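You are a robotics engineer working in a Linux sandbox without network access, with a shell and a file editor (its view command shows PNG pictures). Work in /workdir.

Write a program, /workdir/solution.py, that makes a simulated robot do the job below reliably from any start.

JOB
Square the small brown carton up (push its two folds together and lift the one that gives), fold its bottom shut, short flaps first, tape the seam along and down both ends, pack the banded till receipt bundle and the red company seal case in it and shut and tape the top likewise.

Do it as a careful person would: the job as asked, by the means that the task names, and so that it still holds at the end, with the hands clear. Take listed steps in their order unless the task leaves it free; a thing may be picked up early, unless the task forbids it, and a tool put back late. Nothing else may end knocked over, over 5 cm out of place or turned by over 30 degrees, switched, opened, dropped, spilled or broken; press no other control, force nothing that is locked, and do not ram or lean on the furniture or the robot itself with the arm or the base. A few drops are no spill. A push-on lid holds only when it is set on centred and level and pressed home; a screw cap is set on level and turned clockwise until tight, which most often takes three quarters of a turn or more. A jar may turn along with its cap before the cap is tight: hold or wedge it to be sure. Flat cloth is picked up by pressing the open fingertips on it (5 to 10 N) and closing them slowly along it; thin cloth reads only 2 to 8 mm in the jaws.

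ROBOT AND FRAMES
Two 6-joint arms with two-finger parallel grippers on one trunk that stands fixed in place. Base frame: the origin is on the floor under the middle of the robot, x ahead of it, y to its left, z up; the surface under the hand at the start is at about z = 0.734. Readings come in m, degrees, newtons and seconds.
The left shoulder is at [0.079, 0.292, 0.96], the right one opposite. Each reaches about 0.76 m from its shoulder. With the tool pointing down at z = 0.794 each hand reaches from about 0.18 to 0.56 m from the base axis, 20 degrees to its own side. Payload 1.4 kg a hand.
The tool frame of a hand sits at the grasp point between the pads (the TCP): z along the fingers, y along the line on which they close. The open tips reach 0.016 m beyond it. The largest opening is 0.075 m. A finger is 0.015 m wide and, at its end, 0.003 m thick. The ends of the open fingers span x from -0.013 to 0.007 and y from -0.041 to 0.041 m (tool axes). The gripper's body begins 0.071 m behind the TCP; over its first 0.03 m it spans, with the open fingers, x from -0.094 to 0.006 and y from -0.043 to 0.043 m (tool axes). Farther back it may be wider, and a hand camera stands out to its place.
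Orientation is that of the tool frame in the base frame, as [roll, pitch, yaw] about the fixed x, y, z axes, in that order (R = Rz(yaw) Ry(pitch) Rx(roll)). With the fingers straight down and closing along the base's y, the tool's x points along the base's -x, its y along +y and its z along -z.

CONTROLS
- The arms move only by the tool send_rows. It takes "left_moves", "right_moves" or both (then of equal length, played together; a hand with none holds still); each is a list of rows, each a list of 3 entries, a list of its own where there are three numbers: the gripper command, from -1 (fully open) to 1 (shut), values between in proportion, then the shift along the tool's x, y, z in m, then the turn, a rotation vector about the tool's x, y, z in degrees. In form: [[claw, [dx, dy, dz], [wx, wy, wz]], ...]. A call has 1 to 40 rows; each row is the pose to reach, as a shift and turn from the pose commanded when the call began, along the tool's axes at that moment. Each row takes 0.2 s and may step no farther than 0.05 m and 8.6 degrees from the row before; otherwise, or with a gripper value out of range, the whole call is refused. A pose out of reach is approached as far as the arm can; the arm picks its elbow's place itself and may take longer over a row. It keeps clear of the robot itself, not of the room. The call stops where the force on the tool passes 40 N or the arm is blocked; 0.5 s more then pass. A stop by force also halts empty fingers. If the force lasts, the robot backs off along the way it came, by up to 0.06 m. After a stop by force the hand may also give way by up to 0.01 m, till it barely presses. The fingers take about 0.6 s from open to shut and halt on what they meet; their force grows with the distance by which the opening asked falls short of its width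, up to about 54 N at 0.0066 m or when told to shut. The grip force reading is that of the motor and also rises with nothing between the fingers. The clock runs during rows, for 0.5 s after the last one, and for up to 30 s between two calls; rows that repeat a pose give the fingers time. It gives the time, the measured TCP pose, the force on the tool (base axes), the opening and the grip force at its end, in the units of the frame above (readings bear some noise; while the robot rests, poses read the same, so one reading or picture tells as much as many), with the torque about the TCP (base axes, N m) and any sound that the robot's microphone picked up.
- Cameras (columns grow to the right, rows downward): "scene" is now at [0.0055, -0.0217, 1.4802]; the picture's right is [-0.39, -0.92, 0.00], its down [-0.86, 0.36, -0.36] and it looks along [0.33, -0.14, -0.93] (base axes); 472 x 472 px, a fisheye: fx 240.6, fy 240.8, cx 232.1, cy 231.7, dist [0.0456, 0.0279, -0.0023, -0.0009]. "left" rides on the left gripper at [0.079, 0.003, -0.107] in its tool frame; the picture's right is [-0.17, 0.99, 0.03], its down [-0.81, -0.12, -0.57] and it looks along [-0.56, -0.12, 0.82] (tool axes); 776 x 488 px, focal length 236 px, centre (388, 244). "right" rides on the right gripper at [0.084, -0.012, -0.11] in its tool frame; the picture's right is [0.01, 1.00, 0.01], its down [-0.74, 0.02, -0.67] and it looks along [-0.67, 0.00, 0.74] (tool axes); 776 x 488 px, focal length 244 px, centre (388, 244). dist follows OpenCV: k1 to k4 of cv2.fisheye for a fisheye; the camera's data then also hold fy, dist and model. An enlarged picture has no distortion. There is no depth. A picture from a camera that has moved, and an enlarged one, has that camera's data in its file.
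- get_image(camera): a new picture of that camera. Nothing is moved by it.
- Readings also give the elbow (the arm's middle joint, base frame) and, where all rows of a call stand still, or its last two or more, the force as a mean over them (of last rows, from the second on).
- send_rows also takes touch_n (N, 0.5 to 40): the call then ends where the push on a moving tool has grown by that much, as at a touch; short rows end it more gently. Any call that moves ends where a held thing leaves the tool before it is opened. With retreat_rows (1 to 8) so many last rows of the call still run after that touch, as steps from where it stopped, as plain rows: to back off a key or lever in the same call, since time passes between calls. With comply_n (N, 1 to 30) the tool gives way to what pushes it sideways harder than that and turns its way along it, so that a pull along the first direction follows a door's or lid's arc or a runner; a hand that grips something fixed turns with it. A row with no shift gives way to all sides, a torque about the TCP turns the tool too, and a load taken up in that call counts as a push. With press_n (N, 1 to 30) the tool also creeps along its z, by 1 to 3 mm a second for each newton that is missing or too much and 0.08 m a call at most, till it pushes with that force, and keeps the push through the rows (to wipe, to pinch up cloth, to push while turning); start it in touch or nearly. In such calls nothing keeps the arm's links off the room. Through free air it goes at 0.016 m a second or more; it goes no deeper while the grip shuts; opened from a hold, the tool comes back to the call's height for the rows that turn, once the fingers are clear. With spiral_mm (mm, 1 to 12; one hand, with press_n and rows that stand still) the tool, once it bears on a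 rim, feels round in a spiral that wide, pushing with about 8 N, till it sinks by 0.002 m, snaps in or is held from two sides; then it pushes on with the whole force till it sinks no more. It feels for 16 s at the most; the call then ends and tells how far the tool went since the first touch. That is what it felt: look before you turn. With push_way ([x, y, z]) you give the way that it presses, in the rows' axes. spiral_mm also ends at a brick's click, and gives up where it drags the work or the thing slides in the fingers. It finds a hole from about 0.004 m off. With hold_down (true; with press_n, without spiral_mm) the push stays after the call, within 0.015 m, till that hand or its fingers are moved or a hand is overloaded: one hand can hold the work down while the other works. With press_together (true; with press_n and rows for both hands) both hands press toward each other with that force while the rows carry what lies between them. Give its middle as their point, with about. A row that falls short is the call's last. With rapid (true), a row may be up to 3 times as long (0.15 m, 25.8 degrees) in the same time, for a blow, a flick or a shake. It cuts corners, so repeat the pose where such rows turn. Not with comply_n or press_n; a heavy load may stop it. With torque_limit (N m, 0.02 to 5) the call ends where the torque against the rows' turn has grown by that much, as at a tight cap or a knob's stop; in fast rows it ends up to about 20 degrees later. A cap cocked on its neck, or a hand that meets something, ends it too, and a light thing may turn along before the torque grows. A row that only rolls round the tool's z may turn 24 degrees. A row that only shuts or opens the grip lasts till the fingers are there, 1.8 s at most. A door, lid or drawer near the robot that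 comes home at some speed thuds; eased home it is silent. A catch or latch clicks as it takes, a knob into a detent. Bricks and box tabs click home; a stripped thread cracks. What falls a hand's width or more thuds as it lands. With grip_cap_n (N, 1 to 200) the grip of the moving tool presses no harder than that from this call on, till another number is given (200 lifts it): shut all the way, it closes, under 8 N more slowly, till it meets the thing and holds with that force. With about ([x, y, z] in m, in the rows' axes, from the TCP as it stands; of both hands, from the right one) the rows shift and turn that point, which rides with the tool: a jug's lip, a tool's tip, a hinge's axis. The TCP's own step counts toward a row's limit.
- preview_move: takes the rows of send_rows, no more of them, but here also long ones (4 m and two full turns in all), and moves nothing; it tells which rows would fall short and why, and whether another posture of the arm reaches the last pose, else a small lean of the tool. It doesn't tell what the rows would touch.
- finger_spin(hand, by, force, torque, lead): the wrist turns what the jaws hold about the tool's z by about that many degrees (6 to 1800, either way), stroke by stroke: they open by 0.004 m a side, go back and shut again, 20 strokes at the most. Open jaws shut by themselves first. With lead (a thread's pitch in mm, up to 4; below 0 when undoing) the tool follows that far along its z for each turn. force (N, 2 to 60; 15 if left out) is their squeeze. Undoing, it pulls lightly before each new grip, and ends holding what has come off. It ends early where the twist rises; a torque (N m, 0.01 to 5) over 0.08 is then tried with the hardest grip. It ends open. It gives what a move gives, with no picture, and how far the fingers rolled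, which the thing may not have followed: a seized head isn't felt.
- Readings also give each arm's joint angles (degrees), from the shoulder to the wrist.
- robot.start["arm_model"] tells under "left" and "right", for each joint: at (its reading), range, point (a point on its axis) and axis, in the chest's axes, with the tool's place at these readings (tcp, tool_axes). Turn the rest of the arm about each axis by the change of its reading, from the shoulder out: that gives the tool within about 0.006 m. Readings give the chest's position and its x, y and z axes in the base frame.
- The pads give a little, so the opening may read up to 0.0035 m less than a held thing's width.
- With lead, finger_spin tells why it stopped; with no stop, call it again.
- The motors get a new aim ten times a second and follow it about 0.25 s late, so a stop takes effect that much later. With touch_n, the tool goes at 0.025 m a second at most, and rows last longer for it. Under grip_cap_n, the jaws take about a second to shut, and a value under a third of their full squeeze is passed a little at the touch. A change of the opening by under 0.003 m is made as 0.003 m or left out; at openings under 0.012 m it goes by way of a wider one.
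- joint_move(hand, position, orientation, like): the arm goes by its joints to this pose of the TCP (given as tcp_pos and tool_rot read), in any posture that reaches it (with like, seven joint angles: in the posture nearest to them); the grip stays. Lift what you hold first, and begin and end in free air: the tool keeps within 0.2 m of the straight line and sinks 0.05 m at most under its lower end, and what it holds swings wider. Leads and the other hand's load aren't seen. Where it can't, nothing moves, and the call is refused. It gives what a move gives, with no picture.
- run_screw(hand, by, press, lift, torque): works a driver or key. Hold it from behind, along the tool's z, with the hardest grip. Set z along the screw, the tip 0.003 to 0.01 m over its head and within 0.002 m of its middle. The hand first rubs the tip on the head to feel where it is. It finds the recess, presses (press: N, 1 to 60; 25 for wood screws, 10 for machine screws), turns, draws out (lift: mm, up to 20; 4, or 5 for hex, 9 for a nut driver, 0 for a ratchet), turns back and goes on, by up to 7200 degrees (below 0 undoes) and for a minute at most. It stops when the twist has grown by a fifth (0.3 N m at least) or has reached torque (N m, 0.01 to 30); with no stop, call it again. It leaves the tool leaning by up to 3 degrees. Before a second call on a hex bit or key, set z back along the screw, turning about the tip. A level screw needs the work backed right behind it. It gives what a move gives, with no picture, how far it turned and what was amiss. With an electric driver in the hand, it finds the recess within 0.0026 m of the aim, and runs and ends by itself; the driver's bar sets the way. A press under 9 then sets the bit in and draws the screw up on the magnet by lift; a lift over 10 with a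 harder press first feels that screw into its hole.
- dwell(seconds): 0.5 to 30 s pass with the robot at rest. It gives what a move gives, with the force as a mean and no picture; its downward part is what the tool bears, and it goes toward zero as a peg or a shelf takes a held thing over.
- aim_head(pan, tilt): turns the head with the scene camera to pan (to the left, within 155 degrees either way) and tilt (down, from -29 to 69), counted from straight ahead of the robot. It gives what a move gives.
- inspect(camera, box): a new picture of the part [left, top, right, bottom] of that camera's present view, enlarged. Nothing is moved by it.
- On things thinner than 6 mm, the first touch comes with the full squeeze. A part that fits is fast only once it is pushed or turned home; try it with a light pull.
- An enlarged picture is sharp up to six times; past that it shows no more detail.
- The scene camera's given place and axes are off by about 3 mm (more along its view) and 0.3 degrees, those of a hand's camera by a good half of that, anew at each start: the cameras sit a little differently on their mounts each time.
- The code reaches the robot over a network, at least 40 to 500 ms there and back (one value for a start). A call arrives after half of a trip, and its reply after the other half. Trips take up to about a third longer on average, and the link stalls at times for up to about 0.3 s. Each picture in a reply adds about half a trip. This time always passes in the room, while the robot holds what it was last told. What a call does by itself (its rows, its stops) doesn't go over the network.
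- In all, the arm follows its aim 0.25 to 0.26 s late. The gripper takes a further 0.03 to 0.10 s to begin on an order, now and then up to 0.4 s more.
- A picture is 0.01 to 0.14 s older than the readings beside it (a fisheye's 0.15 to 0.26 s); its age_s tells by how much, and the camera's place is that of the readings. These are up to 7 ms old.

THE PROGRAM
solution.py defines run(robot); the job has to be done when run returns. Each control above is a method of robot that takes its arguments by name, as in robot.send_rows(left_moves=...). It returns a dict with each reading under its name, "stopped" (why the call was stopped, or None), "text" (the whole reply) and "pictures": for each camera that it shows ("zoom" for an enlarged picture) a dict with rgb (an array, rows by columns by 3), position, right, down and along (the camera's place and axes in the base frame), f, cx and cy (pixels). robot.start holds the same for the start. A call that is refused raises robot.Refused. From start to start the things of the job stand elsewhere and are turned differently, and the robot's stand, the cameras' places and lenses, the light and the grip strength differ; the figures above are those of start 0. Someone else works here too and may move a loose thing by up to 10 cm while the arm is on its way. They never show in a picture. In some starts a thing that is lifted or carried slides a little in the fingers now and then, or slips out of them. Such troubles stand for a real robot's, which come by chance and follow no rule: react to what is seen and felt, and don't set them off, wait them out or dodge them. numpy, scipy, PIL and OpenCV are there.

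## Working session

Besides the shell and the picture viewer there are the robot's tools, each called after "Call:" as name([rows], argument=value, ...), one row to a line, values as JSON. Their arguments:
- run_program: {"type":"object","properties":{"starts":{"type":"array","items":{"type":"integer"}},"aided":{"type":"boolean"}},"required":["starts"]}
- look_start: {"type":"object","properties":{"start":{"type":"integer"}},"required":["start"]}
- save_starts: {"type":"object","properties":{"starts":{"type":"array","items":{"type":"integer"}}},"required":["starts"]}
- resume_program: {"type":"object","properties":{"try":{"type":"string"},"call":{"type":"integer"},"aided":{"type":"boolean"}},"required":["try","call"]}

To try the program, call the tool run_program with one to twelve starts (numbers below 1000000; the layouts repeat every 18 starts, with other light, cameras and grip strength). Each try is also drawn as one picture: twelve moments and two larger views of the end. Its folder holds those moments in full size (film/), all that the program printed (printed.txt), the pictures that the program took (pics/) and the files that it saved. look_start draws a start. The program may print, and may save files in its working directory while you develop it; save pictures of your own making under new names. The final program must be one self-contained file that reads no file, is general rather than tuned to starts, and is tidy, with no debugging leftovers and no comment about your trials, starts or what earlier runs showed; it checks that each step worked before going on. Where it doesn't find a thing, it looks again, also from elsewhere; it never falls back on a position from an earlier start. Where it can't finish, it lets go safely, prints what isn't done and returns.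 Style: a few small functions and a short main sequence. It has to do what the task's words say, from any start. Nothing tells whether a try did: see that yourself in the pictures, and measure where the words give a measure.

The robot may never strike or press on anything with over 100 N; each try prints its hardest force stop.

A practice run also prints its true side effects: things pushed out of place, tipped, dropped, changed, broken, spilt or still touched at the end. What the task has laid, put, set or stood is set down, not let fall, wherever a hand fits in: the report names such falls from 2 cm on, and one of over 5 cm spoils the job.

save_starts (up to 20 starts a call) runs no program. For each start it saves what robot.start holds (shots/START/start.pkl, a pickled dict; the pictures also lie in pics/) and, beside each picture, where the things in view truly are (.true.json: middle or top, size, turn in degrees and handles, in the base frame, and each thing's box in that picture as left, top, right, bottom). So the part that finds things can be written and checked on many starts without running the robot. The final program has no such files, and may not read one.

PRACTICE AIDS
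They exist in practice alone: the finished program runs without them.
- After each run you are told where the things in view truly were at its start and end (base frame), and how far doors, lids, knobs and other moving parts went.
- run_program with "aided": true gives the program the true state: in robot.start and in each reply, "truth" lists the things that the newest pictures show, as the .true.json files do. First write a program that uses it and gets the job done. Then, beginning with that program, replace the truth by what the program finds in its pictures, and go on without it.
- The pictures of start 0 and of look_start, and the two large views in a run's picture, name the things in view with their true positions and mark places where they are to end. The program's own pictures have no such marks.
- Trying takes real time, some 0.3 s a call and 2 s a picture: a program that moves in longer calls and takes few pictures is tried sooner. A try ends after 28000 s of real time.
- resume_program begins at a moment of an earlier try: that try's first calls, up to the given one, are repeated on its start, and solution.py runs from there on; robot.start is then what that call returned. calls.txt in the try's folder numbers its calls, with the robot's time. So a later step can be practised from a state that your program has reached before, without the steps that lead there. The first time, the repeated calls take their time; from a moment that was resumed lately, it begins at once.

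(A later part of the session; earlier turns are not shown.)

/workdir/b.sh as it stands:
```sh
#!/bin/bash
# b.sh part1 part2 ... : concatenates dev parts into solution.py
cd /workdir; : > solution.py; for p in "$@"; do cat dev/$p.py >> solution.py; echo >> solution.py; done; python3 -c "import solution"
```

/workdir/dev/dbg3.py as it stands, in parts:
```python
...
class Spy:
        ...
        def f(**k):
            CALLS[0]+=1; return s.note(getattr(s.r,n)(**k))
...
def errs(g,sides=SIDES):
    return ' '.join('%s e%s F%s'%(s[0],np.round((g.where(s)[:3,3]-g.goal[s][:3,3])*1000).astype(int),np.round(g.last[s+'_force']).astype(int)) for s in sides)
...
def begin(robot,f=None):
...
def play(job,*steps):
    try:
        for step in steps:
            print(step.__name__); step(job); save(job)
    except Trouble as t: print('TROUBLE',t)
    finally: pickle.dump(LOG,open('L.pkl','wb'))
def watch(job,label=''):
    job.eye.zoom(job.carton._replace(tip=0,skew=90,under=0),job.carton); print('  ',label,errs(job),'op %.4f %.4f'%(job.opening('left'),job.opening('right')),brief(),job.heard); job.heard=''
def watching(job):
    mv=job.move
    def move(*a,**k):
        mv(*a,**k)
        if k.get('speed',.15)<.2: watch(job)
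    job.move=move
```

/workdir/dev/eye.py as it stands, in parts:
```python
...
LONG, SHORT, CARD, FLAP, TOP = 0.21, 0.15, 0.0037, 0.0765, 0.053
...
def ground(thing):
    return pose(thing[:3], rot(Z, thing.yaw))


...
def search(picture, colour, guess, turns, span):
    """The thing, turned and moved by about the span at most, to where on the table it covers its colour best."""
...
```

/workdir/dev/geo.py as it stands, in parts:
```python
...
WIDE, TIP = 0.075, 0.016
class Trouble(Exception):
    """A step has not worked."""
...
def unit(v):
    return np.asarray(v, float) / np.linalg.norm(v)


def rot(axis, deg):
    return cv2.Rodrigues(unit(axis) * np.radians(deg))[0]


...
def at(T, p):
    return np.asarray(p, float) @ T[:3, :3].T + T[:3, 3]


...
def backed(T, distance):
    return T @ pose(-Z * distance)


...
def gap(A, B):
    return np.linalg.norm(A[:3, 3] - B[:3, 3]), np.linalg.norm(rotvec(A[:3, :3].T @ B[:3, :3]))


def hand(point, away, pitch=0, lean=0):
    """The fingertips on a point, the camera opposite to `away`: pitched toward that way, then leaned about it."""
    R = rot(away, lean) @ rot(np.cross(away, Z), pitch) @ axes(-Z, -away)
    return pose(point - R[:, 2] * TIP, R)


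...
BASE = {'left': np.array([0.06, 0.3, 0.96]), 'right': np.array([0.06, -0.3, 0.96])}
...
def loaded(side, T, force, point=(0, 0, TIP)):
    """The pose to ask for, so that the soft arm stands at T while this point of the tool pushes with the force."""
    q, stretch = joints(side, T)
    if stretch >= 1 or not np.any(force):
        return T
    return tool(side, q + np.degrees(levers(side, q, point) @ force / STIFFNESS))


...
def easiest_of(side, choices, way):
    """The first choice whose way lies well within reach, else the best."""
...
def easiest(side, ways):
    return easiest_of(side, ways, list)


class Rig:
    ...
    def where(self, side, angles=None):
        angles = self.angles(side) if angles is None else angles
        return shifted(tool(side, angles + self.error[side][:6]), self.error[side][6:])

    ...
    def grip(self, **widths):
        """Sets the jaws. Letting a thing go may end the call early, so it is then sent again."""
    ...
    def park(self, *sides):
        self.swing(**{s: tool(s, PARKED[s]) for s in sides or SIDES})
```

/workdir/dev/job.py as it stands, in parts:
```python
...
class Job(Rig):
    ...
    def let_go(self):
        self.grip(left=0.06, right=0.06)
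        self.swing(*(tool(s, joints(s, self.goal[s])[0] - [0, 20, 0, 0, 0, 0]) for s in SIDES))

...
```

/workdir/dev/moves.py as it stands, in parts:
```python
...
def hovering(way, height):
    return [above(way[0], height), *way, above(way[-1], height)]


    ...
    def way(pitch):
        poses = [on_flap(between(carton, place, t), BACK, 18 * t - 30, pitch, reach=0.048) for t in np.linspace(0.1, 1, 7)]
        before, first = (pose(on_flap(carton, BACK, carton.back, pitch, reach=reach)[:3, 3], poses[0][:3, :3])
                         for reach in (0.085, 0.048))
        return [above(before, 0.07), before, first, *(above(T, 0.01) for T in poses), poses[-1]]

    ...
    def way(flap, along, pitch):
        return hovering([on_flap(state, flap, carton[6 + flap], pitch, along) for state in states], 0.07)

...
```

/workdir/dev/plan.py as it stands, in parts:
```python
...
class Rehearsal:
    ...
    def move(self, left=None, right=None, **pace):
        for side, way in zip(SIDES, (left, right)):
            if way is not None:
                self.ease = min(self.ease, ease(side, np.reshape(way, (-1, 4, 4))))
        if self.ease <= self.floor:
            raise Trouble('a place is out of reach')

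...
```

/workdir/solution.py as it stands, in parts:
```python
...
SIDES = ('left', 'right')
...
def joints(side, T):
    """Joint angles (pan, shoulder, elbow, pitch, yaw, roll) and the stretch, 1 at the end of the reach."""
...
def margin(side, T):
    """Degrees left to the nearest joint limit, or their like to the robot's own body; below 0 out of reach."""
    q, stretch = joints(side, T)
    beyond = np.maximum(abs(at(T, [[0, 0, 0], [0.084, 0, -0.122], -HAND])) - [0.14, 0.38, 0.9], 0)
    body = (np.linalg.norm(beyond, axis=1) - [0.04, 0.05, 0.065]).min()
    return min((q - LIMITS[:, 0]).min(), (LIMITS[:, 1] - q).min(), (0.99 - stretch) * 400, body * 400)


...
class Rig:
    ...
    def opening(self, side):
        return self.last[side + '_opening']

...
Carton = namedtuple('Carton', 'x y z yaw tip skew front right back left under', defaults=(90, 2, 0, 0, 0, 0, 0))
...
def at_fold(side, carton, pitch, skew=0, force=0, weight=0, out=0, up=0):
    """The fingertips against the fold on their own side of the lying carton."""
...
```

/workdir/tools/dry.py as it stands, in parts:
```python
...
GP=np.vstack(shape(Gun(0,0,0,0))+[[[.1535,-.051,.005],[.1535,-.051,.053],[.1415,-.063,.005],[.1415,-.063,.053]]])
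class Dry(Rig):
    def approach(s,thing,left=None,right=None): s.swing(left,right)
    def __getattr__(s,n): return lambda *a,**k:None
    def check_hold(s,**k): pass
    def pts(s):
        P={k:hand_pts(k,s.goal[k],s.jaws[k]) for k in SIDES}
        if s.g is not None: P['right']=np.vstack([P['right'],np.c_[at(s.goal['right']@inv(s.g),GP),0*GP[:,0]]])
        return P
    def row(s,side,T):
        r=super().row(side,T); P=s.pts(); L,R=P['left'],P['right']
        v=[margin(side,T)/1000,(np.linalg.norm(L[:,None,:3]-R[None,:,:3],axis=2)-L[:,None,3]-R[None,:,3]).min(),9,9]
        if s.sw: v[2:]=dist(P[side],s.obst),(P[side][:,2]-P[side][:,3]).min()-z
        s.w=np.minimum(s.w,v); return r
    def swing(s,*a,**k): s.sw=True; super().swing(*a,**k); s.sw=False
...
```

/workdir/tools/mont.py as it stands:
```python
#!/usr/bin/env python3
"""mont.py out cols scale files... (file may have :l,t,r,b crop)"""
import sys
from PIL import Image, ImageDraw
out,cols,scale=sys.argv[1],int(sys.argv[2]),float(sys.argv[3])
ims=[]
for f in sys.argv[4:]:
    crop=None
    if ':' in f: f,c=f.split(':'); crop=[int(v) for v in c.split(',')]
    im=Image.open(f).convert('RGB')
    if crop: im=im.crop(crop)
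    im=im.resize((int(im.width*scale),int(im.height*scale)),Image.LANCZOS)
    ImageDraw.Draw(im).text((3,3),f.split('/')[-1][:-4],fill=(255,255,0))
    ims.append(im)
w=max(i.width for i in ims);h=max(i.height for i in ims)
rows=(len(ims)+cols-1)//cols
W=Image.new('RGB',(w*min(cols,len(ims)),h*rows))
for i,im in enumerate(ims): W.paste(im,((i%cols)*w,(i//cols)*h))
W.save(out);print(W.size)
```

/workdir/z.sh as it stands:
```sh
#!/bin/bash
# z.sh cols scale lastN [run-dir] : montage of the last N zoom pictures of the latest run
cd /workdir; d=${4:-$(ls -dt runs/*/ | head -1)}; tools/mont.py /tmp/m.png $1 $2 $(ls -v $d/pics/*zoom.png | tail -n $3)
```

```bash
cd /workdir && sed -i 's/^class Dry(Rig):/class Dry(Rig):\n    g=None; sw=False/' tools/dry.py && python3 tools/dry.py 2
```

```text
[margin, hand-hand, swing-things, swing-table] slide[8, 99, 95, 99] square[8, 99, 52, 73] stand_up[8, 99, 27, 99] true_up[8, 64, 43, 99] crease[8, 99, 42, 99] crease[8, 99, 48, 99] fold[8, 71, 48, 99] crease[8, 99, 47, 99] crease[8, 99, 44, 99] fold[8, 45, 48, 99] lift_gun[9, 99, 99, 90] tape[9, 12, 6, 50] set_gun[23, 99, 7, 45] lay_down[8, 81, 37, 99] stand_up[8, 99, 27, 99] pack[8, 99, 18, 99] pack[8, 99, 40, 99] crease[8, 99, 51, 99] crease[8, 99, 52, 99] fold[8, 72, 49, 99] crease[8, 99, 52, 99] crease[8, 99, 49, 99] fold[8, 42, 49, 99] lift_gun[9, 99, 99, 90] tape[7, 28, 1, 48] set_gun[23, 99, 5, 45] t=609
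[margin, hand-hand, swing-things, swing-table] slide[8, 99, 95, 99] square[8, 99, 67, 75] stand_up[7, 99, 31, 99] true_up[8, 79, 42, 99] crease[8, 99, 46, 99] crease[8, 99, 46, 99] fold[8, 73, 49, 99] crease[8, 99, 42, 99] crease[8, 99, 45, 99] fold[8, 45, 48, 99] lift_gun[9, 99, 99, 90] tape[10, -15, 12, 52] set_gun[21, 99, 13, 45] lay_down[8, 79, 37, 99] stand_up[8, 99, 29, 99] pack[8, 99, 43, 99] pack[8, 99, 56, 99] crease[8, 99, 50, 99] crease[8, 99, 53, 99] fold[8, 73, 50, 99] crease[8, 99, 48, 99] crease[8, 99, 50, 99] fold[8, 46, 48, 99] lift_gun[9, 99, 99, 90] tape[6, 4, 9, 50] set_gun[21, 99, 15, 45] t=616
```

Call:
run_program(starts=[0], aided=true)

```text
start 0: the program ran to its end; ended at 273 s after 116 calls; force stops 0; side effects: none; picture: runs/053_start0/film.png
truly, at the start (base frame, m): small brown carton middle [0.494, -0.112, 0.736], turned -79.0 degrees; banded till receipt bundle middle [0.491, 0.178, 0.761], turned 153.0 degrees; small brown carton inside top [0.45, -0.12, 0.813], turned -79.0 degrees; red company seal case middle [0.581, 0.116, 0.753], turned -116.0 degrees; outgoing goods tray middle [0.558, 0.192, 0.741], turned -117.0 degrees; small brown carton left bottom flap middle [0.405, -0.098, 0.742], turned to 0.0 degrees (shut 90.0, open 0.0); small brown carton front bottom flap middle [0.406, -0.128, 0.736], turned to 0.0 degrees (shut 90.0, open 0.0); small brown carton back bottom flap middle [0.434, -0.276, 0.745], turned to 0.0 degrees (shut 90.0, open 0.0); small brown carton left wall middle [0.488, -0.082, 0.742], turned to 2.0 degrees (shut 90.0, open 0.0); small brown carton back wall middle [0.521, -0.259, 0.745], turned to 178.0 degrees (shut 90.0, open 0.0); small brown carton left top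 flap middle [0.572, -0.067, 0.742], turned to 0.0 degrees (shut 90.0, open 0.0); small brown carton front top flap middle [0.581, -0.095, 0.736], turned to 0.0 degrees (shut 90.0, open 0.0); small brown carton back top flap middle [0.609, -0.243, 0.745], turned to 0.0 degrees (shut 90.0, open 0.0); red tape gun middle [0.486, -0.45, 0.763], turned 31.0 degrees
truly, at the end (base frame, m): small brown carton middle [0.475, -0.11, 0.736], turned -90.0 degrees; banded till receipt bundle middle [0.491, 0.178, 0.761], turned 153.0 degrees; small brown carton inside top [0.431, -0.11, 0.813], turned -90.0 degrees; red company seal case middle [0.581, 0.116, 0.753], turned -116.0 degrees; red tape gun middle [0.434, -0.63, 0.763], turned 19.0 degrees
truly, parts that move: small brown carton left bottom flap turns from 90 (shut) to 0 (open) degrees: 0 at the start, 0 to 0 on the way, 0 at the end; small brown carton front bottom flap turns from 90 (shut) to 0 (open) degrees: 0 at the start, 0 to 0 on the way, 0 at the end; small brown carton back bottom flap turns from 90 (shut) to 0 (open) degrees: 0 at the start, 0 to 0 on the way, 0 at the end; small brown carton left wall turns from 90 (shut) to 0 (open) degrees: 2 at the start, 2 to 2 on the way, 2 at the end; small brown carton back wall turns from 90 (shut) to 0 (open) degrees: 178 at the start, 178 to 178 on the way, 178 at the end; small brown carton left top flap turns from 90 (shut) to 0 (open) degrees: 0 at the start, 0 to 0 on the way, 0 at the end; small brown carton front top flap turns from 90 (shut) to 0 (open) degrees: 0 at the start, 0 to 0 on the way, 0 at the end; small brown carton back top flap turns from 90 (shut) to 0 (open) degrees: 0 at the start, 0 to 0 on the way, 0 at the end
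survey
 survey 0.82 (0.505 -0.185 0.733 -79)
 #65 see 0.78 (0.484 -0.447 0.733 31) | 
 #66 see 0.94 (0.505 -0.184 0.733 -79 90 2 0 0 0 0 0) | 
 place 8 (0.460 -0.100 0.733 -50)
 place 11 (0.460 -0.180 0.733 -100)
 place 10 (0.440 -0.620 0.733 20)
 saved 66 t=125
watching
 saved 66 t=125
<lambda>
 #67 see 0.93 (0.483 -0.447 0.733 31) | 
    l e[ 0  5 -1] F[3 4 3] r e[-1  3  0] F[1 0 3] op 0.0749 0.0601 LW=2 [ 0.508 -0.185  0.74 ] y-79.0 t0 
    l e[ 0  5 -1] F[4 4 3] r e[-13   5 -17] F[-1  1 -9] op 0.0749 0.0218 LW=2 [ 0.508 -0.183  0.74 ] y-80.0 t0 
    l e[ 0  5 -1] F[4 3 4] r e[-5 -4  2] F[-4  4  3] op 0.0749 0.0218 BW=178 [ 0.508 -0.183  0.74 ] y-80.0 t0 
    l e[ 0  5 -1] F[3 4 4] r e[-1 -8  2] F[ 0  2 -3] op 0.0749 0.0598 BW=178 [ 0.508 -0.183  0.74 ] y-80.0 t0 
 #81 see 0.91 (0.432 -0.626 0.733 20) | ([0.434, -0.63, 0.763], 19.0)
 saved 81 t=158
square_up
 #82 see 1.00 (0.505 -0.182 0.733 -80 90 2 0 0 0 0 0) | 
    l e[-4  2  2] F[2 4 4] r e[ 1  1 -2] F[ 0  0 -4] op 0.0749 0.0749 LW=2 [ 0.487 -0.186  0.74 ] y-86.0 t0 
 #87 see 1.00 (0.485 -0.186 0.733 -86 90 2 0 0 0 0 0) | 
    l e[-4  2  2] F[1 6 4] r e[ 1  4 -1] F[ 0  0 -5] op 0.0749 0.0749 LW=2 [ 0.479 -0.186  0.74 ] y-88.0 t0 
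 #92 see 1.00 (0.477 -0.185 0.733 -88 90 2 0 0 0 0 0) | 
    l e[-4  2  2] F[0 4 5] r e[ 1  3 -2] F[-1  0 -5] op 0.0749 0.0749 LW=2 [ 0.479 -0.186  0.74 ] y-88.0 t0 
 #97 see 1.00 (0.476 -0.185 0.733 -89 90 2 0 0 0 0 0) | 
    l e[-4  2  2] F[0 5 5] r e[ 1  4 -2] F[ 1  0 -2] op 0.0749 0.0749 LW=2 [ 0.477 -0.185  0.74 ] y-89.0 t0 
 #102 see 1.00 (0.475 -0.184 0.733 -89 90 2 0 0 0 0 0) | 
    l e[-4  2  2] F[1 4 3] r e[ 1  4 -2] F[-1  0 -3] op 0.0749 0.0749 LW=2 [ 0.476 -0.185  0.74 ] y-90.0 t0 
 #107 see 1.00 (0.474 -0.184 0.733 -90 90 2 0 0 0 0 0) | 
    l e[-4  2  2] F[1 4 4] r e[ 0  4 -2] F[-1 -1 -5] op 0.0749 0.0749 LW=2 [ 0.476 -0.185  0.74 ] y-90.0 t0 
 #112 see 1.00 (0.474 -0.184 0.733 -90 90 2 0 0 0 0 0) | 
    l e[-4  2  2] F[2 5 3] r e[ 0  4 -2] F[-2  0 -4] op 0.0749 0.0749 LW=2 [ 0.475 -0.185  0.74 ] y-90.0 t0 
TROUBLE 7 tries have failed
```

```bash
cd /workdir && cat > tools/sub.py <<'E'
import re
def put(f,text):
    """replaces top-level defs (by name) in dev/f.py with those in text"""
    p='/workdir/dev/%s.py'%f; s=open(p).read()
    for d in re.split(r'\n\n\n(?=def |class )',text.strip('\n')):
        name=re.match(r'(def|class) (\w+)',d).group(0); m=re.search(r'^'+name+r'\b.*?(?=\n\n\n|\n*\Z)',s,re.S|re.M)
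        s=s[:m.start()]+d+s[m.end():] if m else s.rstrip('\n')+'\n\n\n'+d+'\n'
    open(p,'w').write(s)
def rep(f,*pairs):
    p='/workdir/dev/%s.py'%f; s=open(p).read()
    for a,b in zip(pairs[::2],pairs[1::2]):
        assert a in s,a
        s=s.replace(a,b)
    open(p,'w').write(s)
E
cat > e.sh <<'E'
#!/bin/bash
# e.sh part <<EOF python using put()/rep() EOF : edit, then build with the test part
cd /workdir; (echo "import sys; sys.path+=['tools']; from sub import *"; cat) | python3 - && ./b.sh geo eye moves plan job dbg3 ${1:-t1}
E
chmod +x e.sh
cat > dev/t1.py <<'E'
def run(robot):
    job=begin(robot,'053_start0/S81.pkl')
    play(job,watching,square_up,stand,make_true)
E
./e.sh <<'E'
put('moves','''
def slide(job, carton, place):
    """Drags, under the fingertips, that end of the flat carton which is the farther from its place."""
    ends = ([at(ground(state), [along, 0, 2 * CARD]) for state in (carton, place)] for along in (0.12, -0.12))
    start, end = max(ends, key=lambda pair: np.linalg.norm(pair[1] - pair[0]))
    away, push = unit((start - BASE['right']) * [1, 1, 0]), 2.5 * unit(end - start) - 5 * Z
    before, first, last, after = easiest('right', (hovering([hand(start, away, pitch), hand(end, away, pitch)], 0.08)
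                                                   for pitch in (0, 10, 20)))
    job.jaws['right'] = 0.01
    job.approach(carton, right=before)
    job.move(right=[first, loaded('right', first, -5 * Z), loaded('right', last, push), last, after], speed=0.07)
''')
E
sed -n 78,83p runs/053_start0/calls.txt
```

```text
78 153.4 s send_rows
79 153.8 s inspect
80 158.3 s send_rows
81 158.7 s inspect
82 159.4 s inspect
83 164.6 s send_rows
```

Call:
resume_program(try="053_start0", call=81, aided=true)

```text
start 0: the program ran to its end; ended at 220 s after 29 calls; force stops 1, the hardest at 40 N; side effects: none; picture: runs/054_start0/film.png
truly, at the start (base frame, m): small brown carton middle [0.494, -0.112, 0.736], turned -79.0 degrees; banded till receipt bundle middle [0.491, 0.178, 0.761], turned 153.0 degrees; small brown carton inside top [0.45, -0.12, 0.813], turned -79.0 degrees; red company seal case middle [0.581, 0.116, 0.753], turned -116.0 degrees; outgoing goods tray middle [0.558, 0.192, 0.741], turned -117.0 degrees; small brown carton left bottom flap middle [0.405, -0.098, 0.742], turned to 0.0 degrees (shut 90.0, open 0.0); small brown carton front bottom flap middle [0.406, -0.128, 0.736], turned to 0.0 degrees (shut 90.0, open 0.0); small brown carton back bottom flap middle [0.434, -0.276, 0.745], turned to 0.0 degrees (shut 90.0, open 0.0); small brown carton left wall middle [0.488, -0.082, 0.742], turned to 2.0 degrees (shut 90.0, open 0.0); small brown carton back wall middle [0.521, -0.259, 0.745], turned to 178.0 degrees (shut 90.0, open 0.0); small brown carton left top flap middle [0.572, -0.067, 0.742], turned to 0.0 degrees (shut 90.0, open 0.0); small brown carton front top flap middle [0.581, -0.095, 0.736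], turned to 0.0 degrees (shut 90.0, open 0.0); small brown carton back top flap middle [0.609, -0.243, 0.745], turned to 0.0 degrees (shut 90.0, open 0.0); red tape gun middle [0.486, -0.45, 0.763], turned 31.0 degrees
truly, at the end (base frame, m): small brown carton middle [0.54, -0.184, 0.861], turned -96.0 degrees; banded till receipt bundle middle [0.491, 0.178, 0.761], turned 153.0 degrees; small brown carton inside top [0.464, -0.176, 0.816], turned -96.0 degrees; red company seal case middle [0.581, 0.116, 0.753], turned -116.0 degrees; small brown carton back top flap middle [0.403, -0.252, 0.95], turned to 0.0 degrees (shut 90.0, open 0.0); small brown carton right top flap middle [0.462, -0.324, 0.946], turned to 0.1 degrees (shut 90.0, open 0.0); small brown carton back wall middle [0.403, -0.252, 0.861], turned to 122.8 degrees (shut 90.0, open 0.0); small brown carton right wall middle [0.461, -0.324, 0.861], turned to 57.2 degrees (shut 90.0, open 0.0); red tape gun middle [0.434, -0.63, 0.763], turned 19.0 degrees
truly, parts that move: small brown carton left bottom flap turns from 90 (shut) to 0 (open) degrees: 0 at the start, 0 to 0 on the way, 0 at the end; small brown carton front bottom flap turns from 90 (shut) to 0 (open) degrees: 0 at the start, 0 to 0 on the way, 0 at the end; small brown carton back bottom flap turns from 90 (shut) to 0 (open) degrees: 0 at the start, 0 to 0 on the way, 0 at the end; small brown carton left wall turns from 90 (shut) to 0 (open) degrees: 2 at the start, 2 to 103.8 on the way, 90.5 at the end; small brown carton back wall turns from 90 (shut) to 0 (open) degrees: 178 at the start, 76.2 to 178 on the way, 122.8 at the end; small brown carton left top flap turns from 90 (shut) to 0 (open) degrees: 0 at the start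, 0 to 0 on the way, 0 at the end; small brown carton front top flap turns from 90 (shut) to 0 (open) degrees: 0 at the start, 0 to 0.1 on the way, 0.1 at the end; small brown carton back top flap turns from 90 (shut) to 0 (open) degrees: 0 at the start, 0 to 0 on the way, 0 at the end
watching
 saved 84 t=162
square_up
 #85 see 1.00 (0.505 -0.182 0.733 -80 90 2 0 0 0 0 0) | 
    l e[0 0 0] F[0 0 0] r e[2 4 1] F[-2  0 -5] op 0.0749 0.0101 LW=2 [ 0.472 -0.188  0.74 ] y-102.0 t0 
 #90 see 1.00 (0.470 -0.187 0.733 -102 90 2 0 0 0 0 0) | 
    l e[-5 -3 -1] F[-2  0  3] r e[-6  4 -4] F[-6  5  2] op 0.0000 0.0044 LW=2 [ 0.472 -0.188  0.74 ] y-102.0 t0 
    l e[ 20  39 -14] F[-10  15   1] r e[  2 -34 -11] F[ -1 -14   2] op 0.0000 0.0036 LW=2 [ 0.471 -0.192  0.74 ] y-101.0 t0 
square: stopped in row 22 (left hand): the force on the tool passed its limit at 40 N (the readings are from after the stop); the commanded pose is now the measured one
 #102 see 0.24 (0.524 -0.256 0.733 -97 90 2 0 0 0 0 0) | RW=57 [ 0.472 -0.218  0.861] y-96.0 t90
 #105 see 0.35 (0.527 -0.244 0.733 -62 90 62 0 0 0 0 0) | RW=57 [ 0.472 -0.218  0.861] y-96.0 t90
 #108 see 0.35 (0.517 -0.249 0.733 -62 90 63 0 0 0 0 0) | RW=57 [ 0.472 -0.218  0.861] y-96.0 t90
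TROUBLE the carton is not to be seen as it should be
```

```bash
cd /workdir && ls runs/054_start0/film runs/054_start0/pics | head -60 | tr '\n' ' '; ./z.sh 4 0.5 8
```

```text
runs/054_start0/film: 00_0s.png 01_22s.png 02_41s.png 03_54s.png 04_72s.png 05_90s.png 06_112s.png 07_135s.png 08_160s.png 09_185s.png 10_213s.png 11_220s.png  runs/054_start0/pics: 104_zoom.json 104_zoom.png 109_zoom.json 109_zoom.png 113_zoom.json 113_zoom.png 115_zoom.json 115_zoom.png 119_zoom.json 119_zoom.png 121_zoom.json 121_zoom.png 130_zoom.json 130_zoom.png 132_scene.json 132_scene.png 133_zoom.json 133_zoom.png 135_scene.json 135_scene.png 136_zoom.json 136_zoom.png 138_scene.json 138_scene.png (944, 472)
```

View /workdir/runs/054_start0/film.png

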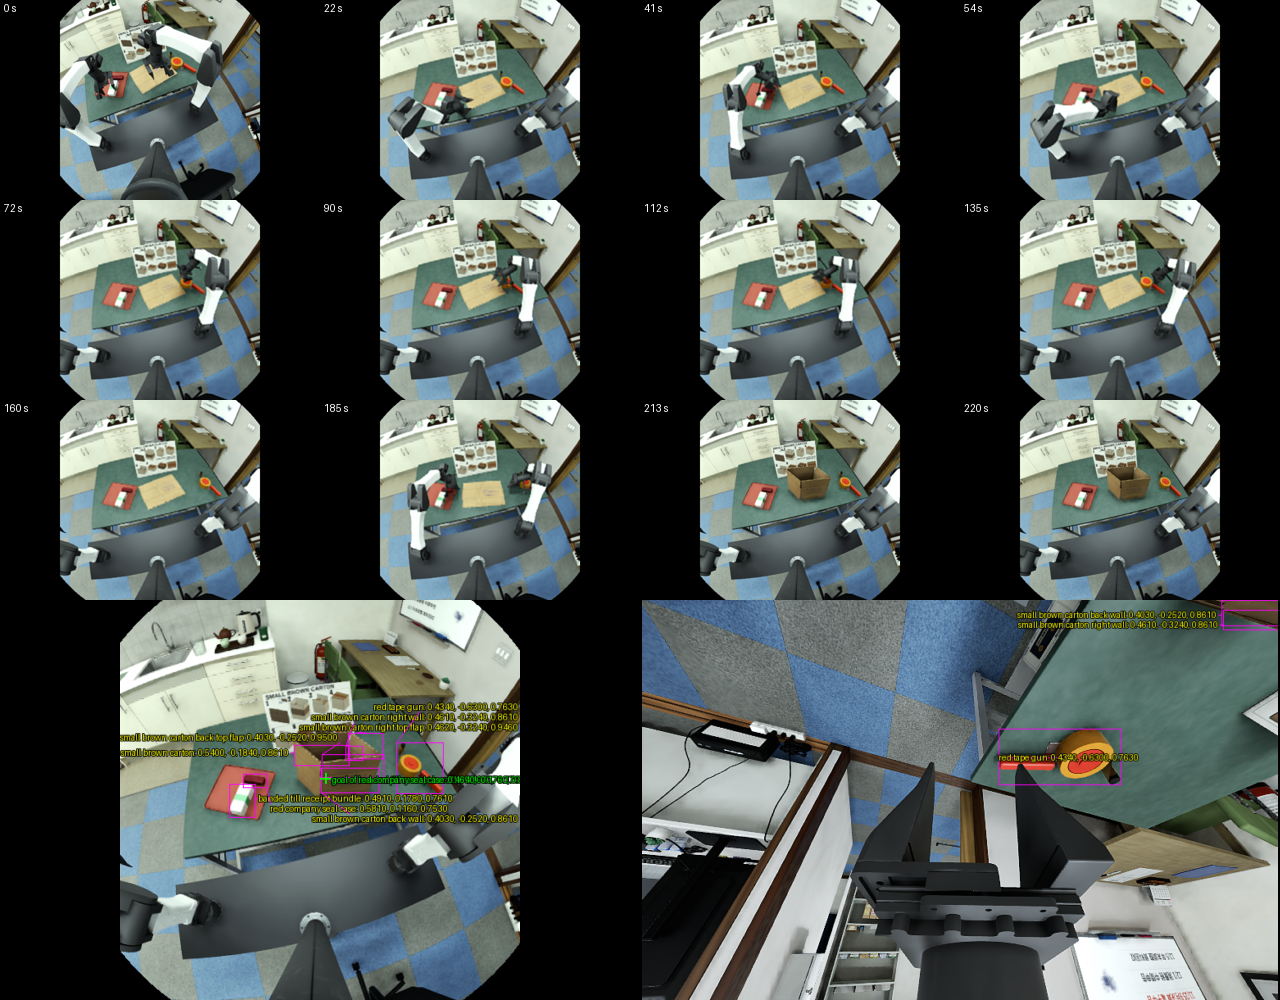

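```bash
cd /workdir && python3 - <<'E'
s=open('/workdir/dev/dbg3.py').read()
s=s[:s.index('def watching')]+'''def watching(job,every=None,fast=.2):
    mv=job.move
    def move(left=None,right=None,**k):
        W=[None if w is None else np.reshape(w,(-1,4,4)) for w in (left,right)]; n=max(len(w) for w in W if w is not None); slow=k.get('speed',.15)<fast; e=every if every and slow else n
        for i in range(0,n,e):
            try: mv(*[None if w is None else w[i:i+e] for w in W],**k)
            finally:
                if slow: watch(job,sides=[s for s,w in zip(SIDES,W) if w is not None])
    job.move=move
'''
s=s.replace("def watch(job,label=''):","def watch(job,label='',sides=SIDES):").replace("errs(job),'op %.4f %.4f'%(job.opening('left'),job.opening('right'))","errs(job,sides),'op',*['%.1f'%(job.opening(s)*1000) for s in sides]")
open('/workdir/dev/dbg3.py','w').write(s)
E
cat > dev/t1.py <<'E'
def run(robot):
    job=begin(robot,'053_start0/S81.pkl'); watching(job,2,.055)
    play(job,square_up)
E
./e.sh </dev/null; python3 - <<'E'
from solution import *
c=Carton(.47,-.187,.733,-102)
for p in (0,10,20):
  print(p,[round(margin('left',at_fold('left',c,p,a))) for a in (0,60,120)],[round(margin('right',at_fold('right',c,p,a))) for a in (0,60,120)])
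for a in (12,60,96,120): print(joints('left',at_fold('left',c,0,a)),joints('left',at_fold('left',c,0,a,6,1))[0])
E
```

```text
0 [-12, -12, -14] [26, 16, 33]
10 [24, 24, 21] [36, 35, 36]
20 [59, 57, 51] [34, 34, 38]
(array([-23.008,  90.17 ,  13.76 ,  68.455, -34.265, -13.358]), np.float64(1.0211856347319392)) [-23.008  90.17   13.76   68.455 -34.265 -13.358]
(array([-25.008,  91.614,  13.76 ,  63.412, -40.092, -17.111]), np.float64(1.0207468339343888)) [-25.008  91.614  13.76   63.412 -40.092 -17.111]
(array([-27.782,  93.702,  13.76 ,  55.15 , -46.597, -23.317]), np.float64(1.0211106617747046)) [-27.782  93.702  13.76   55.15  -46.597 -23.317]
(array([-30.05 ,  94.675,  13.76 ,  49.932, -48.524, -27.894]), np.float64(1.0257182789736812)) [-30.05   94.675  13.76   49.932 -48.524 -27.894]
```

Call:
resume_program(try="054_start0", call=90, aided=true)

```text
start 0: the program ran to its end; ended at 221 s after 23 calls; force stops 0; side effects: none; picture: runs/055_start0/film.png
truly, at the start (base frame, m): small brown carton middle [0.494, -0.112, 0.736], turned -79.0 degrees; banded till receipt bundle middle [0.491, 0.178, 0.761], turned 153.0 degrees; small brown carton inside top [0.45, -0.12, 0.813], turned -79.0 degrees; red company seal case middle [0.581, 0.116, 0.753], turned -116.0 degrees; outgoing goods tray middle [0.558, 0.192, 0.741], turned -117.0 degrees; small brown carton left bottom flap middle [0.405, -0.098, 0.742], turned to 0.0 degrees (shut 90.0, open 0.0); small brown carton front bottom flap middle [0.406, -0.128, 0.736], turned to 0.0 degrees (shut 90.0, open 0.0); small brown carton back bottom flap middle [0.434, -0.276, 0.745], turned to 0.0 degrees (shut 90.0, open 0.0); small brown carton left wall middle [0.488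, -0.082, 0.742], turned to 2.0 degrees (shut 90.0, open 0.0); small brown carton back wall middle [0.521, -0.259, 0.745], turned to 178.0 degrees (shut 90.0, open 0.0); small brown carton left top flap middle [0.572, -0.067, 0.742], turned to 0.0 degrees (shut 90.0, open 0.0); small brown carton front top flap middle [0.581, -0.095, 0.736], turned to 0.0 degrees (shut 90.0, open 0.0); small brown carton back top flap middle [0.609, -0.243, 0.745], turned to 0.0 degrees (shut 90.0, open 0.0); red tape gun middle [0.486, -0.45, 0.763], turned 31.0 degrees
truly, at the end (base frame, m): small brown carton middle [0.468, -0.206, 0.736], turned -103.0 degrees; banded till receipt bundle middle [0.491, 0.178, 0.761], turned 153.0 degrees; red company seal case middle [0.581, 0.116, 0.753], turned -116.0 degrees; small brown carton right bottom flap middle [0.354, -0.321, 0.805], turned to 0.0 degrees (shut 90.0, open 0.0); small brown carton back bottom flap middle [0.367, -0.247, 0.876], turned to 0.0 degrees (shut 90.0, open 0.0); small brown carton right wall middle [0.437, -0.341, 0.805], turned to 65.3 degrees (shut 90.0, open 0.0); small brown carton back wall middle [0.454, -0.267, 0.876], turned to 114.7 degrees (shut 90.0, open 0.0); red tape gun middle [0.434, -0.63, 0.763], turned 19.0 degrees
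truly, parts that move: small brown carton left bottom flap turns from 90 (shut) to 0 (open) degrees: 0 at the start, 0 to 0 on the way, 0 at the end; small brown carton front bottom flap turns from 90 (shut) to 0 (open) degrees: 0 at the start, 0 to 0.1 on the way, 0.1 at the end; small brown carton back bottom flap turns from 90 (shut) to 0 (open) degrees: 0 at the start, 0 to 0 on the way, 0 at the end; small brown carton left wall turns from 90 (shut) to 0 (open) degrees: 2 at the start, 2 to 124.4 on the way, 65.3 at the end; small brown carton back wall turns from 90 (shut) to 0 (open) degrees: 178 at the start, 55.6 to 178 on the way, 114.7 at the end; small brown carton left top flap turns from 90 (shut) to 0 (open) degrees: 0 at the start, 0 to 0 on the way, 0 at the end; small brown carton front top flap turns from 90 (shut) to 0 (open) degrees: 0 at the start, 0 to 0 on the way, -0 at the end; small brown carton back top flap turns from 90 (shut) to 0 (open) degrees: 0 at the start, 0 to 0 on the way, 0 at the end
square_up
 #85 see 1.00 (0.469 -0.187 0.733 -102 90 2 0 0 0 0 0) | 
    l e[2 5 5] F[-13   9   6] r e[ 0 -6  5] F[  2 -10  -1] op 0.0 4.4 LW=2 [ 0.472 -0.188  0.74 ] y-102.0 t0 
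    l e[ 22  41 -13] F[ 4 10  1] r e[  5 -32 -11] F[-4 -9  4] op 0.0 3.9 LW=2 [ 0.472 -0.189  0.74 ] y-102.0 t0 
    l e[ 23  48 -18] F[-3 12 -2] r e[  1 -32 -14] F[ -1 -12  -2] op 0.0 3.9 LW=4 [ 0.471 -0.187  0.768] y-103.0 t7 
    l e[ 15  39 -10] F[0 8 6] r e[  4 -22  -5] F[  4 -13  -1] op 0.0 4.2 LW=5 [ 0.476 -0.182  0.792] y-102.0 t16 
    l e[22 57 -9] F[ 3 15 10] r e[  7 -30  -1] F[  3 -14   2] op 0.0 4.2 RW=50 [ 0.479 -0.178  0.806] y-103.0 t4 
    l e[16 22 -7] F[-11  11   4] r e[ 1 -2  6] F[ 7 -7  2] op 0.0 4.4 RW=97 [ 0.47  -0.185  0.814] y-103.0 t1 
    l e[11 14 -5] F[-12  12   5] r e[ 0 -3  7] F[-2 -3  4] op 0.0 4.4 RW=124 [ 0.469 -0.19   0.805] y-104.0 t2 
 #104 see 0.87 (0.459 -0.235 0.733 -103 90 66 0 0 0 0 0) | RW=65 [ 0.461 -0.236  0.806] y-103.0 t0
 saved 104 t=220
```

```bash
cd /workdir && cat > dev/t1.py <<'E'
def run(robot):
    job=begin(robot,'053_start0/S81.pkl'); watching(job,4,.09)
    play(job,square_up,stand,make_true)
E
./e.sh <<'E'
put('moves','''
def square(job, carton):
    """Pushes the folds together and lifts the right one, past square, since the card springs back."""
    def poses(side, pitch, stations):
        return [at_fold(side, carton, pitch, *station) for station in stations]

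    def hands(*stations):
        return [poses(side, pitches[side], stations) for side in SIDES]

    first, last = (0, 0, 0, 0.015, 0.08), (55, 0, 0, 0.03, 0.06)
    pitches = {s: easiest_of(s, range(0, 31, 5), lambda p: poses(s, p, [first, (20, 16), [120], last])) for s in SIDES}
    job.jaws.update(left=0, right=0.005)
    job.approach(carton, *(way[0] for way in hands(first)))
    job.move(*hands((0, 0, 0, 0.015, 0.01)), speed=0.1)
    job.move(*hands((0, 0, 2, 0.015), (0, 0, 2), (0, 11, 2)), speed=0.04)
    for force in range(13, 23, 2):
        job.move(*hands((20, force, 1)), speed=0.04)
        if not job.tips_apart(0.352):
            break
    else:
        job.move(*hands((5, 6), [0], (0, 0, 0, 0.015)), speed=0.04)
        raise Trouble('the carton does not give')
    job.move(*hands(*((a, np.interp(a, [36, 60], [10, 6]), 1) for a in range(36, 121, 12))), speed=0.05)
    job.move(*hands((95, 2), [70], (55, 0, 0, 0.02), last), speed=0.07)
''')
rep('geo','(0.99 - stretch) * 400','(0.975 - stretch) * 250','''    def restart(self''','''    def tips_apart(self, distance):
        return gap(*(backed(self.where(side), -TIP) for side in SIDES))[0] > distance

    def restart(self''')
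rep('job','''        self.grip(left=0.06, right=0.06)
''','''        self.grip(**{s: min(WIDE, self.opening(s) + 0.012) for s in SIDES})
        self.move(*(easiest(s, [[backed(self.goal[s], d)] for d in (0.06, 0.03, 0)]) for s in SIDES))
''')
E
```

```text
(no output)
```

Call:
resume_program(try="054_start0", call=90, aided=true)

```text
start 0: the program crashed; ended at 240 s after 25 calls; force stops 0; side effects: returns tray was pushed out of place; returns left top is still touched; returns back bottom is still touched; returns back top is still touched; picture: runs/056_start0/film.png
truly, at the start (base frame, m): small brown carton middle [0.494, -0.112, 0.736], turned -79.0 degrees; banded till receipt bundle middle [0.491, 0.178, 0.761], turned 153.0 degrees; small brown carton inside top [0.45, -0.12, 0.813], turned -79.0 degrees; red company seal case middle [0.581, 0.116, 0.753], turned -116.0 degrees; outgoing goods tray middle [0.558, 0.192, 0.741], turned -117.0 degrees; small brown carton left bottom flap middle [0.405, -0.098, 0.742], turned to 0.0 degrees (shut 90.0, open 0.0); small brown carton front bottom flap middle [0.406, -0.128, 0.736], turned to 0.0 degrees (shut 90.0, open 0.0); small brown carton back bottom flap middle [0.434, -0.276, 0.745], turned to 0.0 degrees (shut 90.0, open 0.0); small brown carton left wall middle [0.488, -0.082, 0.742], turned to 2.0 degrees (shut 90.0, open 0.0); small brown carton back wall middle [0.521, -0.259, 0.745], turned to 178.0 degrees (shut 90.0, open 0.0); small brown carton left top flap middle [0.572, -0.067, 0.742], turned to 0.0 degrees (shut 90.0, open 0.0); small brown carton front top flap middle [0.581, -0.095, 0.736], turned to 0.0 degrees (shut 90.0, open 0.0); small brown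 carton back top flap middle [0.609, -0.243, 0.745], turned to 0.0 degrees (shut 90.0, open 0.0); red tape gun middle [0.486, -0.45, 0.763], turned 31.0 degrees
truly, at the end (base frame, m): small brown carton middle [0.331, 0.422, 0.969], turned 62.0 degrees; banded till receipt bundle middle [0.294, 0.318, 0.761], turned 168.0 degrees; small brown carton inside top [0.259, 0.469, 0.991], turned 62.0 degrees; red company seal case middle [0.379, 0.26, 0.753], turned -89.0 degrees; small brown carton back bottom flap middle [0.193, 0.512, 1.014], turned to 10.4 degrees (shut 90.0, open 0.0); small brown carton left bottom flap middle [0.207, 0.395, 1.061], turned to -0.1 degrees (shut 90.0, open 0.0); small brown carton back wall middle [0.194, 0.481, 0.932], turned to 89.6 degrees (shut 90.0, open 0.0); small brown carton right bottom flap middle [0.304, 0.573, 0.995], turned to 0.0 degrees (shut 90.0, open 0.0); small brown carton front bottom flap middle [0.323, 0.456, 1.05], turned to 0.1 degrees (shut 90.0, open 0.0); small brown carton left wall middle [0.214, 0.362, 0.983], turned to 90.4 degrees (shut 90.0, open 0.0); small brown carton right wall middle [0.311, 0.541, 0.917], turned to 90.4 degrees (shut 90.0, open 0.0); small brown carton back top flap middle [0.204, 0.446, 0.851], turned to 3.9 degrees (shut 90.0, open 0.0); small brown carton left top flap middle [0.221, 0.33, 0.904], turned to 1.6 degrees (shut 90.0, open 0.0); small brown carton front top flap middle [0.339, 0.388, 0.887], turned to -1.1 degrees (shut 90.0, open 0.0); outgoing goods tray middle [0.356, 0.349, 0.741], turned -102.0 degrees; red tape gun middle [0.434, -0.63, 0.763], turned 19.0 degrees
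truly, parts that move: small brown carton left bottom flap turns from 90 (shut) to 0 (open) degrees: 0 at the start, -0.1 to 0 on the way, -0.1 at the end; small brown carton front bottom flap turns from 90 (shut) to 0 (open) degrees: 0 at the start, 0 to 0.1 on the way, 0.1 at the end; small brown carton back bottom flap turns from 90 (shut) to 0 (open) degrees: 0 at the start, -14.5 to 10.4 on the way, 10.4 at the end; small brown carton left wall turns from 90 (shut) to 0 (open) degrees: 2 at the start, 2 to 124.2 on the way, 90.4 at the end; small brown carton back wall turns from 90 (shut) to 0 (open) degrees: 178 at the start, 55.8 to 178 on the way, 89.6 at the end; small brown carton left top flap turns from 90 (shut) to 0 (open) degrees: 0 at the start, -1.4 to 1.6 on the way, 1.6 at the end; small brown carton front top flap turns from 90 (shut) to 0 (open) degrees: 0 at the start, -1.1 to 0 on the way, -1.1 at the end; small brown carton back top flap turns from 90 (shut) to 0 (open) degrees: 0 at the start, 0 to 3.9 on the way, 3.9 at the end
W=2 [ 0.472 -0.191  0.74 ] y-102.0 t0 
    l e[ 27  54 -21] F[-3 15 -1] r e[  1 -35 -17] F[  1 -15  -3] op 0.0 3.9 RW=20 [ 0.471 -0.188  0.764] y-102.0 t1 
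    l e[15 25 -9] F[1 8 5] r e[ 1 -9 -1] F[ 4 -8  0] op 0.0 4.4 RW=68 [ 0.474 -0.184  0.807] y-103.0 t0 
    l e[13 16 -5] F[-10  12   5] r e[ 2 -4 10] F[ 0 -5  5] op 0.0 4.4 RW=124 [ 0.472 -0.193  0.805] y-104.0 t2 
    l e[ 1  0 -4] F[ 0 -1 -5] r e[ 1 -3 -2] F[-1  1 -5] op 0.0 4.4 RW=65 [ 0.46  -0.253  0.806] y-103.0 t0 
 #99 see 0.86 (0.458 -0.251 0.733 -103 90 66 0 0 0 0 0) | RW=65 [ 0.46  -0.253  0.806] y-103.0 t0
 saved 99 t=216
stand
 #100 see 0.96 (0.458 -0.251 0.733 -103 90 65 0 0 0 0 0) | RW=65 [ 0.46  -0.253  0.806] y-103.0 t0
    l e[-1 -1  4] F[-5  8  4] op 74.9 RW=65 [ 0.46  -0.253  0.806] y-103.0 t0 
Traceback (most recent call last):
  File "solution.py", line 1137, in run
    play(job,square_up,stand,make_true)
    ~~~~^^^^^^^^^^^^^^^^^^^^^^^^^^^^^^^
  File "solution.py", line 1120, in play
    print(step.__name__); step(job); save(job)
                          ~~~~^^^^^
  File "solution.py", line 1060, in stand
    job.attempt(stand_up, job.carton, place)
    ~~~~~~~~~~~^^^^^^^^^^^^^^^^^^^^^^^^^^^^^
  File "solution.py", line 977, in attempt
    moves(self, *args)
    ~~~~~^^^^^^^^^^^^^
  File "solution.py", line 687, in stand_up
    job.move(left=poses[3], speed=0.06)
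    ~~~~~~~~^^^^^^^^^^^^^^^^^^^^^^^^^^^
  File "solution.py", line 1132, in move
    if slow: watch(job,sides=[s for s,w in zip(SIDES,W) if w is not None])
             ~~~~~^^^^^^^^^^^^^^^^^^^^^^^^^^^^^^^^^^^^^^^^^^^^^^^^^^^^^^^^
  File "solution.py", line 1124, in watch
    job.eye.zoom(job.carton._replace(tip=0,skew=90,under=0),job.carton); print('  ',label,errs(job,sides),'op',*['%.1f'%(job.opening(s)*1000) for s in sides],brief(),job.heard); job.heard=''
                                                                                                                                                              ~~~~~^^
  File "solution.py", line 1093, in brief
    if a in T and b in T: o.append('%s y%s t%s'%((np.add(T[a]['centre'],T[b]['centre'])/2),T[a]['yaw'],T[a].get('tilt'))); break
                                                                                           ~~~~^^^^^^^
KeyError: 'yaw'
```

```bash
cd /workdir && ./e.sh <<'E'
put('moves','''
def at_fold(side, carton, pitch, skew=0, force=0, weight=0, out=0, up=0):
    """The fingertips against the fold on their own side of the lying carton."""
    G, diagonal = ground(carton), X * LONG + rot(Y, -skew) @ X * SHORT
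    fold, push = X * (skew / 2400 - (LONG + SHORT) / 2), unit(diagonal) * force
    out += 0.006 * np.sin(np.radians(pitch))
    if side == 'left':
        T, push = hand(fold + [-out - 0.002, 0, 0.003 + up], Y, pitch, -np.interp(skew, [30, 110], [35, 52])), push * X
    else:
        T, push = hand(fold + diagonal + [out + 0.0035, 0, 0.005 + up], Y, pitch, 52), -push
    return loaded(side, G @ T, G[:3, :3] @ push - Z * weight)
''')
rep('job','''            moves(self, *args)
            return True
        except Trouble as trouble:
            print(f'{moves.__name__}: {trouble}')
            self.let_go()
            return False
        finally:
            self.park()
''','''            moves(self, *args)
            self.park()
            return True
        except Trouble as trouble:
            print(f'{moves.__name__}: {trouble}')
            self.let_go()
            return False
''','''0, 0, 0, 0]) for s in SIDES))
''','''0, 0, 0, 0]) for s in SIDES))
        self.park()
''')
rep('dbg3',"T[a]['yaw']","T[a].get('yaw')","T['yaw'])","T.get('yaw'))")
E
```

```text
(no output)
```

Call:
resume_program(try="054_start0", call=90, aided=true)

```text
start 0: the program ran to its end; ended at 284 s after 48 calls; force stops 0; side effects: none; picture: runs/057_start0/film.png
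truly, at the start (base frame, m): small brown carton middle [0.494, -0.112, 0.736], turned -79.0 degrees; banded till receipt bundle middle [0.491, 0.178, 0.761], turned 153.0 degrees; small brown carton inside top [0.45, -0.12, 0.813], turned -79.0 degrees; red company seal case middle [0.581, 0.116, 0.753], turned -116.0 degrees; outgoing goods tray middle [0.558, 0.192, 0.741], turned -117.0 degrees; small brown carton left bottom flap middle [0.405, -0.098, 0.742], turned to 0.0 degrees (shut 90.0, open 0.0); small brown carton front bottom flap middle [0.406, -0.128, 0.736], turned to 0.0 degrees (shut 90.0, open 0.0); small brown carton back bottom flap middle [0.434, -0.276, 0.745], turned to 0.0 degrees (shut 90.0, open 0.0); small brown carton left wall middle [0.488, -0.082, 0.742], turned to 2.0 degrees (shut 90.0, open 0.0); small brown carton back wall middle [0.521, -0.259, 0.745], turned to 178.0 degrees (shut 90.0, open 0.0); small brown carton left top flap middle [0.572, -0.067, 0.742], turned to 0.0 degrees (shut 90.0, open 0.0); small brown carton front top flap middle [0.581, -0.095, 0.736], turned to 0.0 degrees (shut 90.0, open 0.0); small brown carton back top flap middle [0.609, -0.243, 0.745], turned to 0.0 degrees (shut 90.0, open 0.0); red tape gun middle [0.486, -0.45, 0.763], turned 31.0 degrees
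truly, at the end (base frame, m): small brown carton middle [0.394, -0.152, 0.861], turned -50.0 degrees; banded till receipt bundle middle [0.491, 0.178, 0.761], turned 153.0 degrees; small brown carton inside top [0.453, -0.103, 0.905], turned -50.0 degrees; red company seal case middle [0.581, 0.116, 0.753], turned -116.0 degrees; red tape gun middle [0.434, -0.63, 0.763], turned 19.0 degrees
truly, parts that move: small brown carton left bottom flap turns from 90 (shut) to 0 (open) degrees: 0 at the start, 0 to 0 on the way, 0 at the end; small brown carton front bottom flap turns from 90 (shut) to 0 (open) degrees: 0 at the start, 0 to 0.3 on the way, 0.2 at the end; small brown carton back bottom flap turns from 90 (shut) to 0 (open) degrees: 0 at the start, -14.1 to 0 on the way, -6 at the end; small brown carton left wall turns from 90 (shut) to 0 (open) degrees: 2 at the start, 2 to 135 on the way, 89.8 at the end; small brown carton back wall turns from 90 (shut) to 0 (open) degrees: 178 at the start, 45 to 178 on the way, 90.2 at the end; small brown carton left top flap turns from 90 (shut) to 0 (open) degrees: 0 at the start, -1.4 to 0 on the way, -1.3 at the end; small brown carton front top flap turns from 90 (shut) to 0 (open) degrees: 0 at the start, 0 to 2.7 on the way, 1 at the end; small brown carton back top flap turns from 90 (shut) to 0 (open) degrees: 0 at the start, 0 to 1.2 on the way, 0.1 at the end
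square_up
 #85 see 1.00 (0.469 -0.187 0.733 -102 90 2 0 0 0 0 0) | 
    l e[ 22  41 -13] F[-7 15  3] r e[  4 -31 -11] F[ -1 -14   2] op 0.0 3.9 RW=2 [ 0.472 -0.189  0.74 ] y-102.0 t0 
    l e[ 27  52 -18] F[-4 18  2] r e[  3 -35 -17] F[  1 -19  -1] op 0.0 3.9 RW=21 [ 0.472 -0.193  0.766] y-103.0 t2 
    l e[12 22 -8] F[2 4 1] r e[ 1 -7  0] F[ 6 -8  0] op 0.0 4.4 RW=69 [ 0.479 -0.164  0.808] y-105.0 t0 
    l e[ 7 10 -5] F[3 3 2] r e[ 1 -3  3] F[ 0 -4  5] op 0.0 4.4 RW=129 [ 0.483 -0.135  0.804] y-106.0 t3 
    l e[ 1  1 -4] F[ 0 -1 -4] r e[ 1 -2 -2] F[ 0  1 -4] op 0.0 4.4 RW=66 [ 0.465 -0.206  0.806] y-105.0 t0 
 #99 see 0.89 (0.463 -0.205 0.733 -106 90 67 0 0 0 0 0) | RW=66
 saved 99 t=218
stand
 #100 see 0.93 (0.463 -0.205 0.733 -106 90 66 0 0 0 0 0) | RW=66
    l e[0 0 4] F[-5  6  4] op 74.9 RW=66 [ 0.465 -0.206  0.806] y-105.0 t0 
    l e[ 2  0 -1] F[-1  0 -6] op 2.6 BBF=-14 RW=47 [ 0.464 -0.186  0.835] yNone tNone 
    l e[5 3 4] F[-11   9  -4] op 2.6 BBF=-11 RW=61 [ 0.468 -0.137  0.891] y-68.0 t67 
    l e[ 2  1 11] F[ 6 -3  5] op 2.6 BBF=-8 RW=62 [ 0.463 -0.108  0.871] y-49.0 t94 
 #114 see 0.84 (0.464 -0.122 0.733 -44 0 62 -1 0 -7 1 0) | 
 saved 114 t=252
make_true
 #115 see 0.85 (0.464 -0.122 0.733 -44 0 62 -1 0 -7 1 0) | 
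    l e[-5 -4 -2] F[1 0 4] r e[-3  4 -4] F[6 2 2] op 49.7 49.9 BBF=-8 RW=63 [ 0.467 -0.124  0.861] y-44.0 t90 
    l e[-1 -4  2] F[-14  -1  -3] r e[1 2 2] F[7 4 1] op 2.9 2.9 BBF=-8 RW=135 [ 0.453 -0.101  0.865] y-83.0 t89 
    l e[-2 -1 -2] F[10 -3  1] r e[-2  1 -4] F[-10  -2  -4] op 2.6 2.6 BBF=-6 RW=103 [ 0.453 -0.102  0.862] y-59.0 t91 
    l e[-2  0 -2] F[ 9 -4  1] r e[-1  1 -3] F[-10  -3  -4] op 2.6 2.6 BBF=-6 RW=91 [ 0.454 -0.102  0.862] y-51.0 t91 
 #129 see 0.80 (0.451 -0.100 0.733 -50 0 89 -0 1 -4 1 0) | 
 saved 129 t=283
```

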